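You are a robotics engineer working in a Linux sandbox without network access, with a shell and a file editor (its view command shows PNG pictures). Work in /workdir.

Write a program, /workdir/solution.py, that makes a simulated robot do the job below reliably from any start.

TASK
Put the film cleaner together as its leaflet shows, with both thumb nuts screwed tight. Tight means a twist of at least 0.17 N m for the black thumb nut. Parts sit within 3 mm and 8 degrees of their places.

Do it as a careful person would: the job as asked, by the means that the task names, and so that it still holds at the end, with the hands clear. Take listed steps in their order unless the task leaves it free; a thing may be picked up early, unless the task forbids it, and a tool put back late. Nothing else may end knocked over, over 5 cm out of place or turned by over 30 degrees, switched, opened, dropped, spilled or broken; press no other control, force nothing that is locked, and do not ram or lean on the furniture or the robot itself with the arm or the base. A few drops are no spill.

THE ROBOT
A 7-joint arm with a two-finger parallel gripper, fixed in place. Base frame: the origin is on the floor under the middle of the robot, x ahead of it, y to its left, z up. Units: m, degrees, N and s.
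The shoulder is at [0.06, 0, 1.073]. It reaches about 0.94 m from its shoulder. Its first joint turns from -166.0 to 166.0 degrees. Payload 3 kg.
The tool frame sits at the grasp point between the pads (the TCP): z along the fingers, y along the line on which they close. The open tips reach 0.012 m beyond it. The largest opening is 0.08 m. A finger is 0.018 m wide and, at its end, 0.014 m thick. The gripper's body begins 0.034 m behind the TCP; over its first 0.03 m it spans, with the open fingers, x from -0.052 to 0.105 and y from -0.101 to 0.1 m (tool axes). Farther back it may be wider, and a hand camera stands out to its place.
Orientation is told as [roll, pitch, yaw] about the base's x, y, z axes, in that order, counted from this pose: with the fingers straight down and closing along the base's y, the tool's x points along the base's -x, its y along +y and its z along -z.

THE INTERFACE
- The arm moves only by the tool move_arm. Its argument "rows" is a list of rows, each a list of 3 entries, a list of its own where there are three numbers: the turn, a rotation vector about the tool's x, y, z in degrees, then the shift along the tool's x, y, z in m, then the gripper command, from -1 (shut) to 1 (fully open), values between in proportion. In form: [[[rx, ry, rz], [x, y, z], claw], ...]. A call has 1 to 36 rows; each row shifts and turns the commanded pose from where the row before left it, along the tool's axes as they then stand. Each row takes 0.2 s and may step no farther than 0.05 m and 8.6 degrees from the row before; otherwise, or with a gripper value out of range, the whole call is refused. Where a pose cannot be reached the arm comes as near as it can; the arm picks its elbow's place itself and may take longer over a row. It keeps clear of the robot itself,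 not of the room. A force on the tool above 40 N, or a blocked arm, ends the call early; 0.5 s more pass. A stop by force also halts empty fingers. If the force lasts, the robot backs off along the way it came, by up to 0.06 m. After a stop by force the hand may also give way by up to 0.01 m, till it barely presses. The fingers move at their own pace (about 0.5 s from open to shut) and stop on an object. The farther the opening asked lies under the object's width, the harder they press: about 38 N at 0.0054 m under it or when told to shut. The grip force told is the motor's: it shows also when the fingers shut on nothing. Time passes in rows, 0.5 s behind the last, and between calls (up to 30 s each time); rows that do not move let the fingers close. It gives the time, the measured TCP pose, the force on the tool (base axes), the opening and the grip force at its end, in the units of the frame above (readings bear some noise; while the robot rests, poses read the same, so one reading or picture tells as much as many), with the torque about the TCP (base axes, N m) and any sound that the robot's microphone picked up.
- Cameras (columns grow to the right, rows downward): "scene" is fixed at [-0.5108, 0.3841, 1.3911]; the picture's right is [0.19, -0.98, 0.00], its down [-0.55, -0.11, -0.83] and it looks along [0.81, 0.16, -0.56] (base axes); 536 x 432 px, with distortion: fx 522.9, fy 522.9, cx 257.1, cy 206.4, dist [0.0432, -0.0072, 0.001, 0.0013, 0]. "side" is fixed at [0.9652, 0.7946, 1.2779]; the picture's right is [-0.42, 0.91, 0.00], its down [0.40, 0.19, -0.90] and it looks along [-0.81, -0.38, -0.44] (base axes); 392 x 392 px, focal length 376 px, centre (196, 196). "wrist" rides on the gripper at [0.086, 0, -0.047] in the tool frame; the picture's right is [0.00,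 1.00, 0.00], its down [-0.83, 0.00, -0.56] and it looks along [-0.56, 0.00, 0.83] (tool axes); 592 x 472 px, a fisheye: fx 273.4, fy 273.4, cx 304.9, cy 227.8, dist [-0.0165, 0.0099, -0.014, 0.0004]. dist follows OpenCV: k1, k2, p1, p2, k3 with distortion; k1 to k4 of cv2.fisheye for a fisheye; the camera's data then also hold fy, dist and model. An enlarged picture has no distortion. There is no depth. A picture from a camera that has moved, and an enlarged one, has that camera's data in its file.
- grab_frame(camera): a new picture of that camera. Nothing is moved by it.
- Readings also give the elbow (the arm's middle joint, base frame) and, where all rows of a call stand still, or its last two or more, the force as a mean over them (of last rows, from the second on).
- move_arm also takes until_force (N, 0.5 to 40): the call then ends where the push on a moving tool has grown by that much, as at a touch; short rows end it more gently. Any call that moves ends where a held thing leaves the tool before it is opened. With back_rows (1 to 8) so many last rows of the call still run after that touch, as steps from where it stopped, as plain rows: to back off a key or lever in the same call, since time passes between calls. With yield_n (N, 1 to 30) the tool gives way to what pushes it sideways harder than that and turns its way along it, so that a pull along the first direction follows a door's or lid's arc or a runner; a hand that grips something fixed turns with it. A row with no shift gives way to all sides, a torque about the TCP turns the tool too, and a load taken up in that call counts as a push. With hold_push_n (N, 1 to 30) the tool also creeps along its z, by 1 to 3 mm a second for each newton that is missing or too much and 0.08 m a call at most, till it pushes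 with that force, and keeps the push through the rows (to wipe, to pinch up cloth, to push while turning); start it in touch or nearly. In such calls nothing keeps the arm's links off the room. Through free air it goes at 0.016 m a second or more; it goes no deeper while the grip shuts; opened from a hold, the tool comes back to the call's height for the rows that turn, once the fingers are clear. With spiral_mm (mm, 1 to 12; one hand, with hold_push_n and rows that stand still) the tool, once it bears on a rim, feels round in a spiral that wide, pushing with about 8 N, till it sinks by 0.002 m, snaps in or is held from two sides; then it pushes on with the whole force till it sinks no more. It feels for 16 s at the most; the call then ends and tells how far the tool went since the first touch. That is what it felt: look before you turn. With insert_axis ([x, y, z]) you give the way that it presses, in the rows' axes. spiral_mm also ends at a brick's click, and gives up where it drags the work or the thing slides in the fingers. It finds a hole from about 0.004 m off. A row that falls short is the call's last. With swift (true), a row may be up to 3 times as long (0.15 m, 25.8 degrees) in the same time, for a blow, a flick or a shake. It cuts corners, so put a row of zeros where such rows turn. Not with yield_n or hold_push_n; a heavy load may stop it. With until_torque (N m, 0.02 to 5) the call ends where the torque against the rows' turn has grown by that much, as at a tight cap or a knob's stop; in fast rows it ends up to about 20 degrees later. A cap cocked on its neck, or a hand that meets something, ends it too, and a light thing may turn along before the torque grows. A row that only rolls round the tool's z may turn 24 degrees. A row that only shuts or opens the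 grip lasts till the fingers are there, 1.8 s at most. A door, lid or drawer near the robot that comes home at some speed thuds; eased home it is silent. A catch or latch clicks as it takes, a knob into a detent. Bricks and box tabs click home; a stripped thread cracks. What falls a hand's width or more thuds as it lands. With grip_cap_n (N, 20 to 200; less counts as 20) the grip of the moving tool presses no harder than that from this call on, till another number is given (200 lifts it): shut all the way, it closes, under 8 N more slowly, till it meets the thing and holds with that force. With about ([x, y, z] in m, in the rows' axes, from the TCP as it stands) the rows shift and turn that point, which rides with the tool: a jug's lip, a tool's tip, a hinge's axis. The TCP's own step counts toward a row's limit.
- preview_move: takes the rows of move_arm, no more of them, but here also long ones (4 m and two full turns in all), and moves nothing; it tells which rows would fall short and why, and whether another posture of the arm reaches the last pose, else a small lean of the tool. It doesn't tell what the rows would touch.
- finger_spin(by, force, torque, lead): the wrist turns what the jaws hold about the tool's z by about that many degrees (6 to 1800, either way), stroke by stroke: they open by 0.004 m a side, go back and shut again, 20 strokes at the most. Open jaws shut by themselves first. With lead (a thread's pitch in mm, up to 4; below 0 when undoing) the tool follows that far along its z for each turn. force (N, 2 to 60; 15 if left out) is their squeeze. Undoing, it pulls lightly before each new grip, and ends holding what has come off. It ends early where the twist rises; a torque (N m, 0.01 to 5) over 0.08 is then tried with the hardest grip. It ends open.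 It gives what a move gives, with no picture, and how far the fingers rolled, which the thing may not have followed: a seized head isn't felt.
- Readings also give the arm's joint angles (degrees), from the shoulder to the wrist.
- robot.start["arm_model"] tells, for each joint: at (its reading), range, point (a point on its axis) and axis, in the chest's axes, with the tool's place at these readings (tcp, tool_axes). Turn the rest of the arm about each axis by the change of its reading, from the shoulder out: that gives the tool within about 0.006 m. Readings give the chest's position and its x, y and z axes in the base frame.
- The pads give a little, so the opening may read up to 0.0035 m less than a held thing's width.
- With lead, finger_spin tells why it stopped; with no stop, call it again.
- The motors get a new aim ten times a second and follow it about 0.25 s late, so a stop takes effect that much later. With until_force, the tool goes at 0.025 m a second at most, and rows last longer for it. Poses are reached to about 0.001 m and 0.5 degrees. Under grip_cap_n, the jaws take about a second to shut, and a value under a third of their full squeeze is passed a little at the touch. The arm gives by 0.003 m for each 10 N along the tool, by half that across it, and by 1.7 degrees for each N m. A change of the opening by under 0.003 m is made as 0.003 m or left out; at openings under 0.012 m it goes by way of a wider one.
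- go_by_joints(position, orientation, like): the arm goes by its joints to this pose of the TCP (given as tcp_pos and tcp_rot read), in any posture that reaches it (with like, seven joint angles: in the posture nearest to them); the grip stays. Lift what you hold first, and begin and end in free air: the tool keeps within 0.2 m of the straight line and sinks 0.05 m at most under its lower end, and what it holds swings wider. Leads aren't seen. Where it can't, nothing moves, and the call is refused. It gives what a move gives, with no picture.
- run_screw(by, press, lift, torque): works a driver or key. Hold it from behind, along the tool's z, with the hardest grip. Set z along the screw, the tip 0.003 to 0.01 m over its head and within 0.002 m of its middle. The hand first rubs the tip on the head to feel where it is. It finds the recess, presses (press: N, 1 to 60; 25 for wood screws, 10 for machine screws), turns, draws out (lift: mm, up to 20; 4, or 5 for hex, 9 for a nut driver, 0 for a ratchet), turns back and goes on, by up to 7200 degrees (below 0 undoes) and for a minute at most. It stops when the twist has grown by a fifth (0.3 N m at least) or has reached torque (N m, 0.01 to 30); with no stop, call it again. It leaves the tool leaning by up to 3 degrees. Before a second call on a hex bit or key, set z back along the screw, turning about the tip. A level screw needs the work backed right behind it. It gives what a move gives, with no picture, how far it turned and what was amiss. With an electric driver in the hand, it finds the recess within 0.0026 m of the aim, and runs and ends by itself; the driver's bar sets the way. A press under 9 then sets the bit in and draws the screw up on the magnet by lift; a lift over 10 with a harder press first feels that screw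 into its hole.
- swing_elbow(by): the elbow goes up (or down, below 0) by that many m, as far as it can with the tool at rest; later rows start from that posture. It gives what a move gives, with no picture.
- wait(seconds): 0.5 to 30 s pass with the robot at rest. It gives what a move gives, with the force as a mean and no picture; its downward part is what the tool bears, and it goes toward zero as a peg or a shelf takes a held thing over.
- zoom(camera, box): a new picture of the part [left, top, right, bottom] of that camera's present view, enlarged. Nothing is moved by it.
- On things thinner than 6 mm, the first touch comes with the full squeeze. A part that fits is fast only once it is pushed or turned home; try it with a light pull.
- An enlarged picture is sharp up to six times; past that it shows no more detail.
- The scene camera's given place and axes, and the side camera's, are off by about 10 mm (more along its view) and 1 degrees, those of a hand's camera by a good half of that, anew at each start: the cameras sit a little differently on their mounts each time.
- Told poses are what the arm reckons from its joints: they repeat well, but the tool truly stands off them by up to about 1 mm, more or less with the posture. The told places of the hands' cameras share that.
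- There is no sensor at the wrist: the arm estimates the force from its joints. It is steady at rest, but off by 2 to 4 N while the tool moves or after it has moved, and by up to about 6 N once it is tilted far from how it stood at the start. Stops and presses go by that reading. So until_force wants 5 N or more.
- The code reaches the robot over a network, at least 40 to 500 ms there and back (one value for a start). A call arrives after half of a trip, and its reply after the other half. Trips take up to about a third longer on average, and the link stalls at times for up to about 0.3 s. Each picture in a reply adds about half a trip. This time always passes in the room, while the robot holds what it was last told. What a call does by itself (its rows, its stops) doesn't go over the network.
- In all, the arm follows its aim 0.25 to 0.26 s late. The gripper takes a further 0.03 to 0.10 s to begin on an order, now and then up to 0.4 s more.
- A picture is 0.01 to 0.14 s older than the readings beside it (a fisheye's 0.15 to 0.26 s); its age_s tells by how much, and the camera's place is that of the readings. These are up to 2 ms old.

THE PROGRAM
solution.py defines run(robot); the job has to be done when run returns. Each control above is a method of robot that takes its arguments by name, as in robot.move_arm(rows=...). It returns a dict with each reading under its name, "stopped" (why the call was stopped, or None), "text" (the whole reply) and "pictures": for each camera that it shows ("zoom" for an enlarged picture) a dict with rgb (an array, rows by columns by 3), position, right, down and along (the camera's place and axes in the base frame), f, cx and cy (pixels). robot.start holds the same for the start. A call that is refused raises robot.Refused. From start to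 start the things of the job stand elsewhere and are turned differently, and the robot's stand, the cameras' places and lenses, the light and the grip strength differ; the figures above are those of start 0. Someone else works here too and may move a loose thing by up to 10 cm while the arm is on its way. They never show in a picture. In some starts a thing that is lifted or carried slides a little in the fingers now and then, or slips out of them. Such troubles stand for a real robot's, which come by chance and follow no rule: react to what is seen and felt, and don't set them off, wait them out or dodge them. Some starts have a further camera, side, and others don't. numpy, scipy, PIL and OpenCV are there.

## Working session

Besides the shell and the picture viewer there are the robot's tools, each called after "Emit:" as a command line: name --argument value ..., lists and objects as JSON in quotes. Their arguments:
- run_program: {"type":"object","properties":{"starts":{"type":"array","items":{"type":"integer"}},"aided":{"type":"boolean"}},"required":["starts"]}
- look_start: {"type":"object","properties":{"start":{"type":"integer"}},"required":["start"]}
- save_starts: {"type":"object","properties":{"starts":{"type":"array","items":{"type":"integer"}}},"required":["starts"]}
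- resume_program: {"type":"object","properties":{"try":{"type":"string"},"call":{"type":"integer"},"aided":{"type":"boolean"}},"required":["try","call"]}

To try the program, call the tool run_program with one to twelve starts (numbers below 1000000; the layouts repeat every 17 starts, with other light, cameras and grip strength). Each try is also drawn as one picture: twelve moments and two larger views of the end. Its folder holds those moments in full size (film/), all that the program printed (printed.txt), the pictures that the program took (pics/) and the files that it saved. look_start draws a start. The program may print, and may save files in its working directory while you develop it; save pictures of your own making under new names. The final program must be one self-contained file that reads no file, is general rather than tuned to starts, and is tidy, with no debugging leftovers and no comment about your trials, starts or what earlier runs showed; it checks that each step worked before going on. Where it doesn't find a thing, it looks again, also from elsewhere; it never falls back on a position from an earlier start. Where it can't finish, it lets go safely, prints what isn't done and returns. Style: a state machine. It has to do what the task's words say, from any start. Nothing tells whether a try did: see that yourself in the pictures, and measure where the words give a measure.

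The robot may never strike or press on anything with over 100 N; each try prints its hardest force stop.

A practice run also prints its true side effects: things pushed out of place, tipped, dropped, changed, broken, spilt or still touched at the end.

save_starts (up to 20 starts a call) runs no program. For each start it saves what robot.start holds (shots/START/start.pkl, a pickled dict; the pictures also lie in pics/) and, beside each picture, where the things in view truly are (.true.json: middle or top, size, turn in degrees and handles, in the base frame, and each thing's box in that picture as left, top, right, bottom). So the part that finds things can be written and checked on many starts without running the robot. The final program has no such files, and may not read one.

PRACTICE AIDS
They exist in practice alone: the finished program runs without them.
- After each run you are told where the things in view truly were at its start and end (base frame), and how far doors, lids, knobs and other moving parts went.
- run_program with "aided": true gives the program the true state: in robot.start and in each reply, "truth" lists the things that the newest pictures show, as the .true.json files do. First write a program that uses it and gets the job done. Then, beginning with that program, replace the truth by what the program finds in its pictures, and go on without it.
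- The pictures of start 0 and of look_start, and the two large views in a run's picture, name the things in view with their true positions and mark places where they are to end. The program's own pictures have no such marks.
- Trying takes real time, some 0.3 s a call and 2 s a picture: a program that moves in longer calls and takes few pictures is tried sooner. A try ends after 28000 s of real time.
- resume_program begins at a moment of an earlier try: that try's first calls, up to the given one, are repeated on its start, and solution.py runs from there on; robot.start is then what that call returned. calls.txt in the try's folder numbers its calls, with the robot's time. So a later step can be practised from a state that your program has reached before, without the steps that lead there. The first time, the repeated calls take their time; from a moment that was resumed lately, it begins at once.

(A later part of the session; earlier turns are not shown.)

View /workdir/pics/final_ends.png

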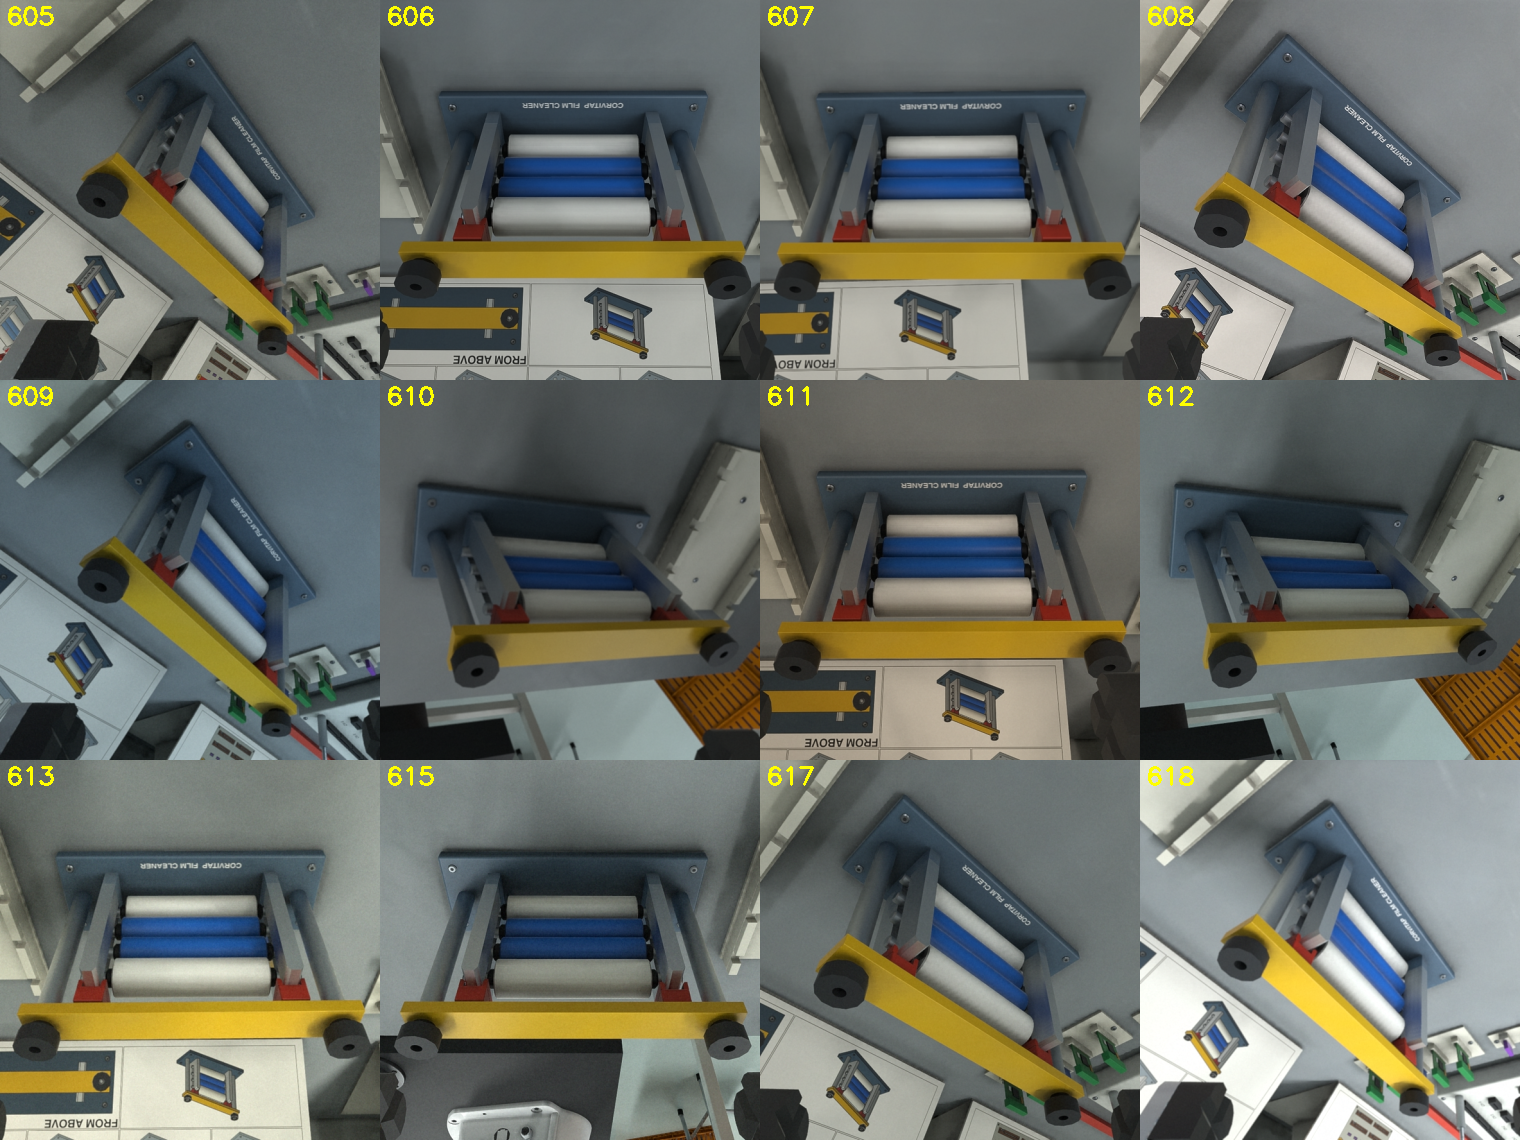

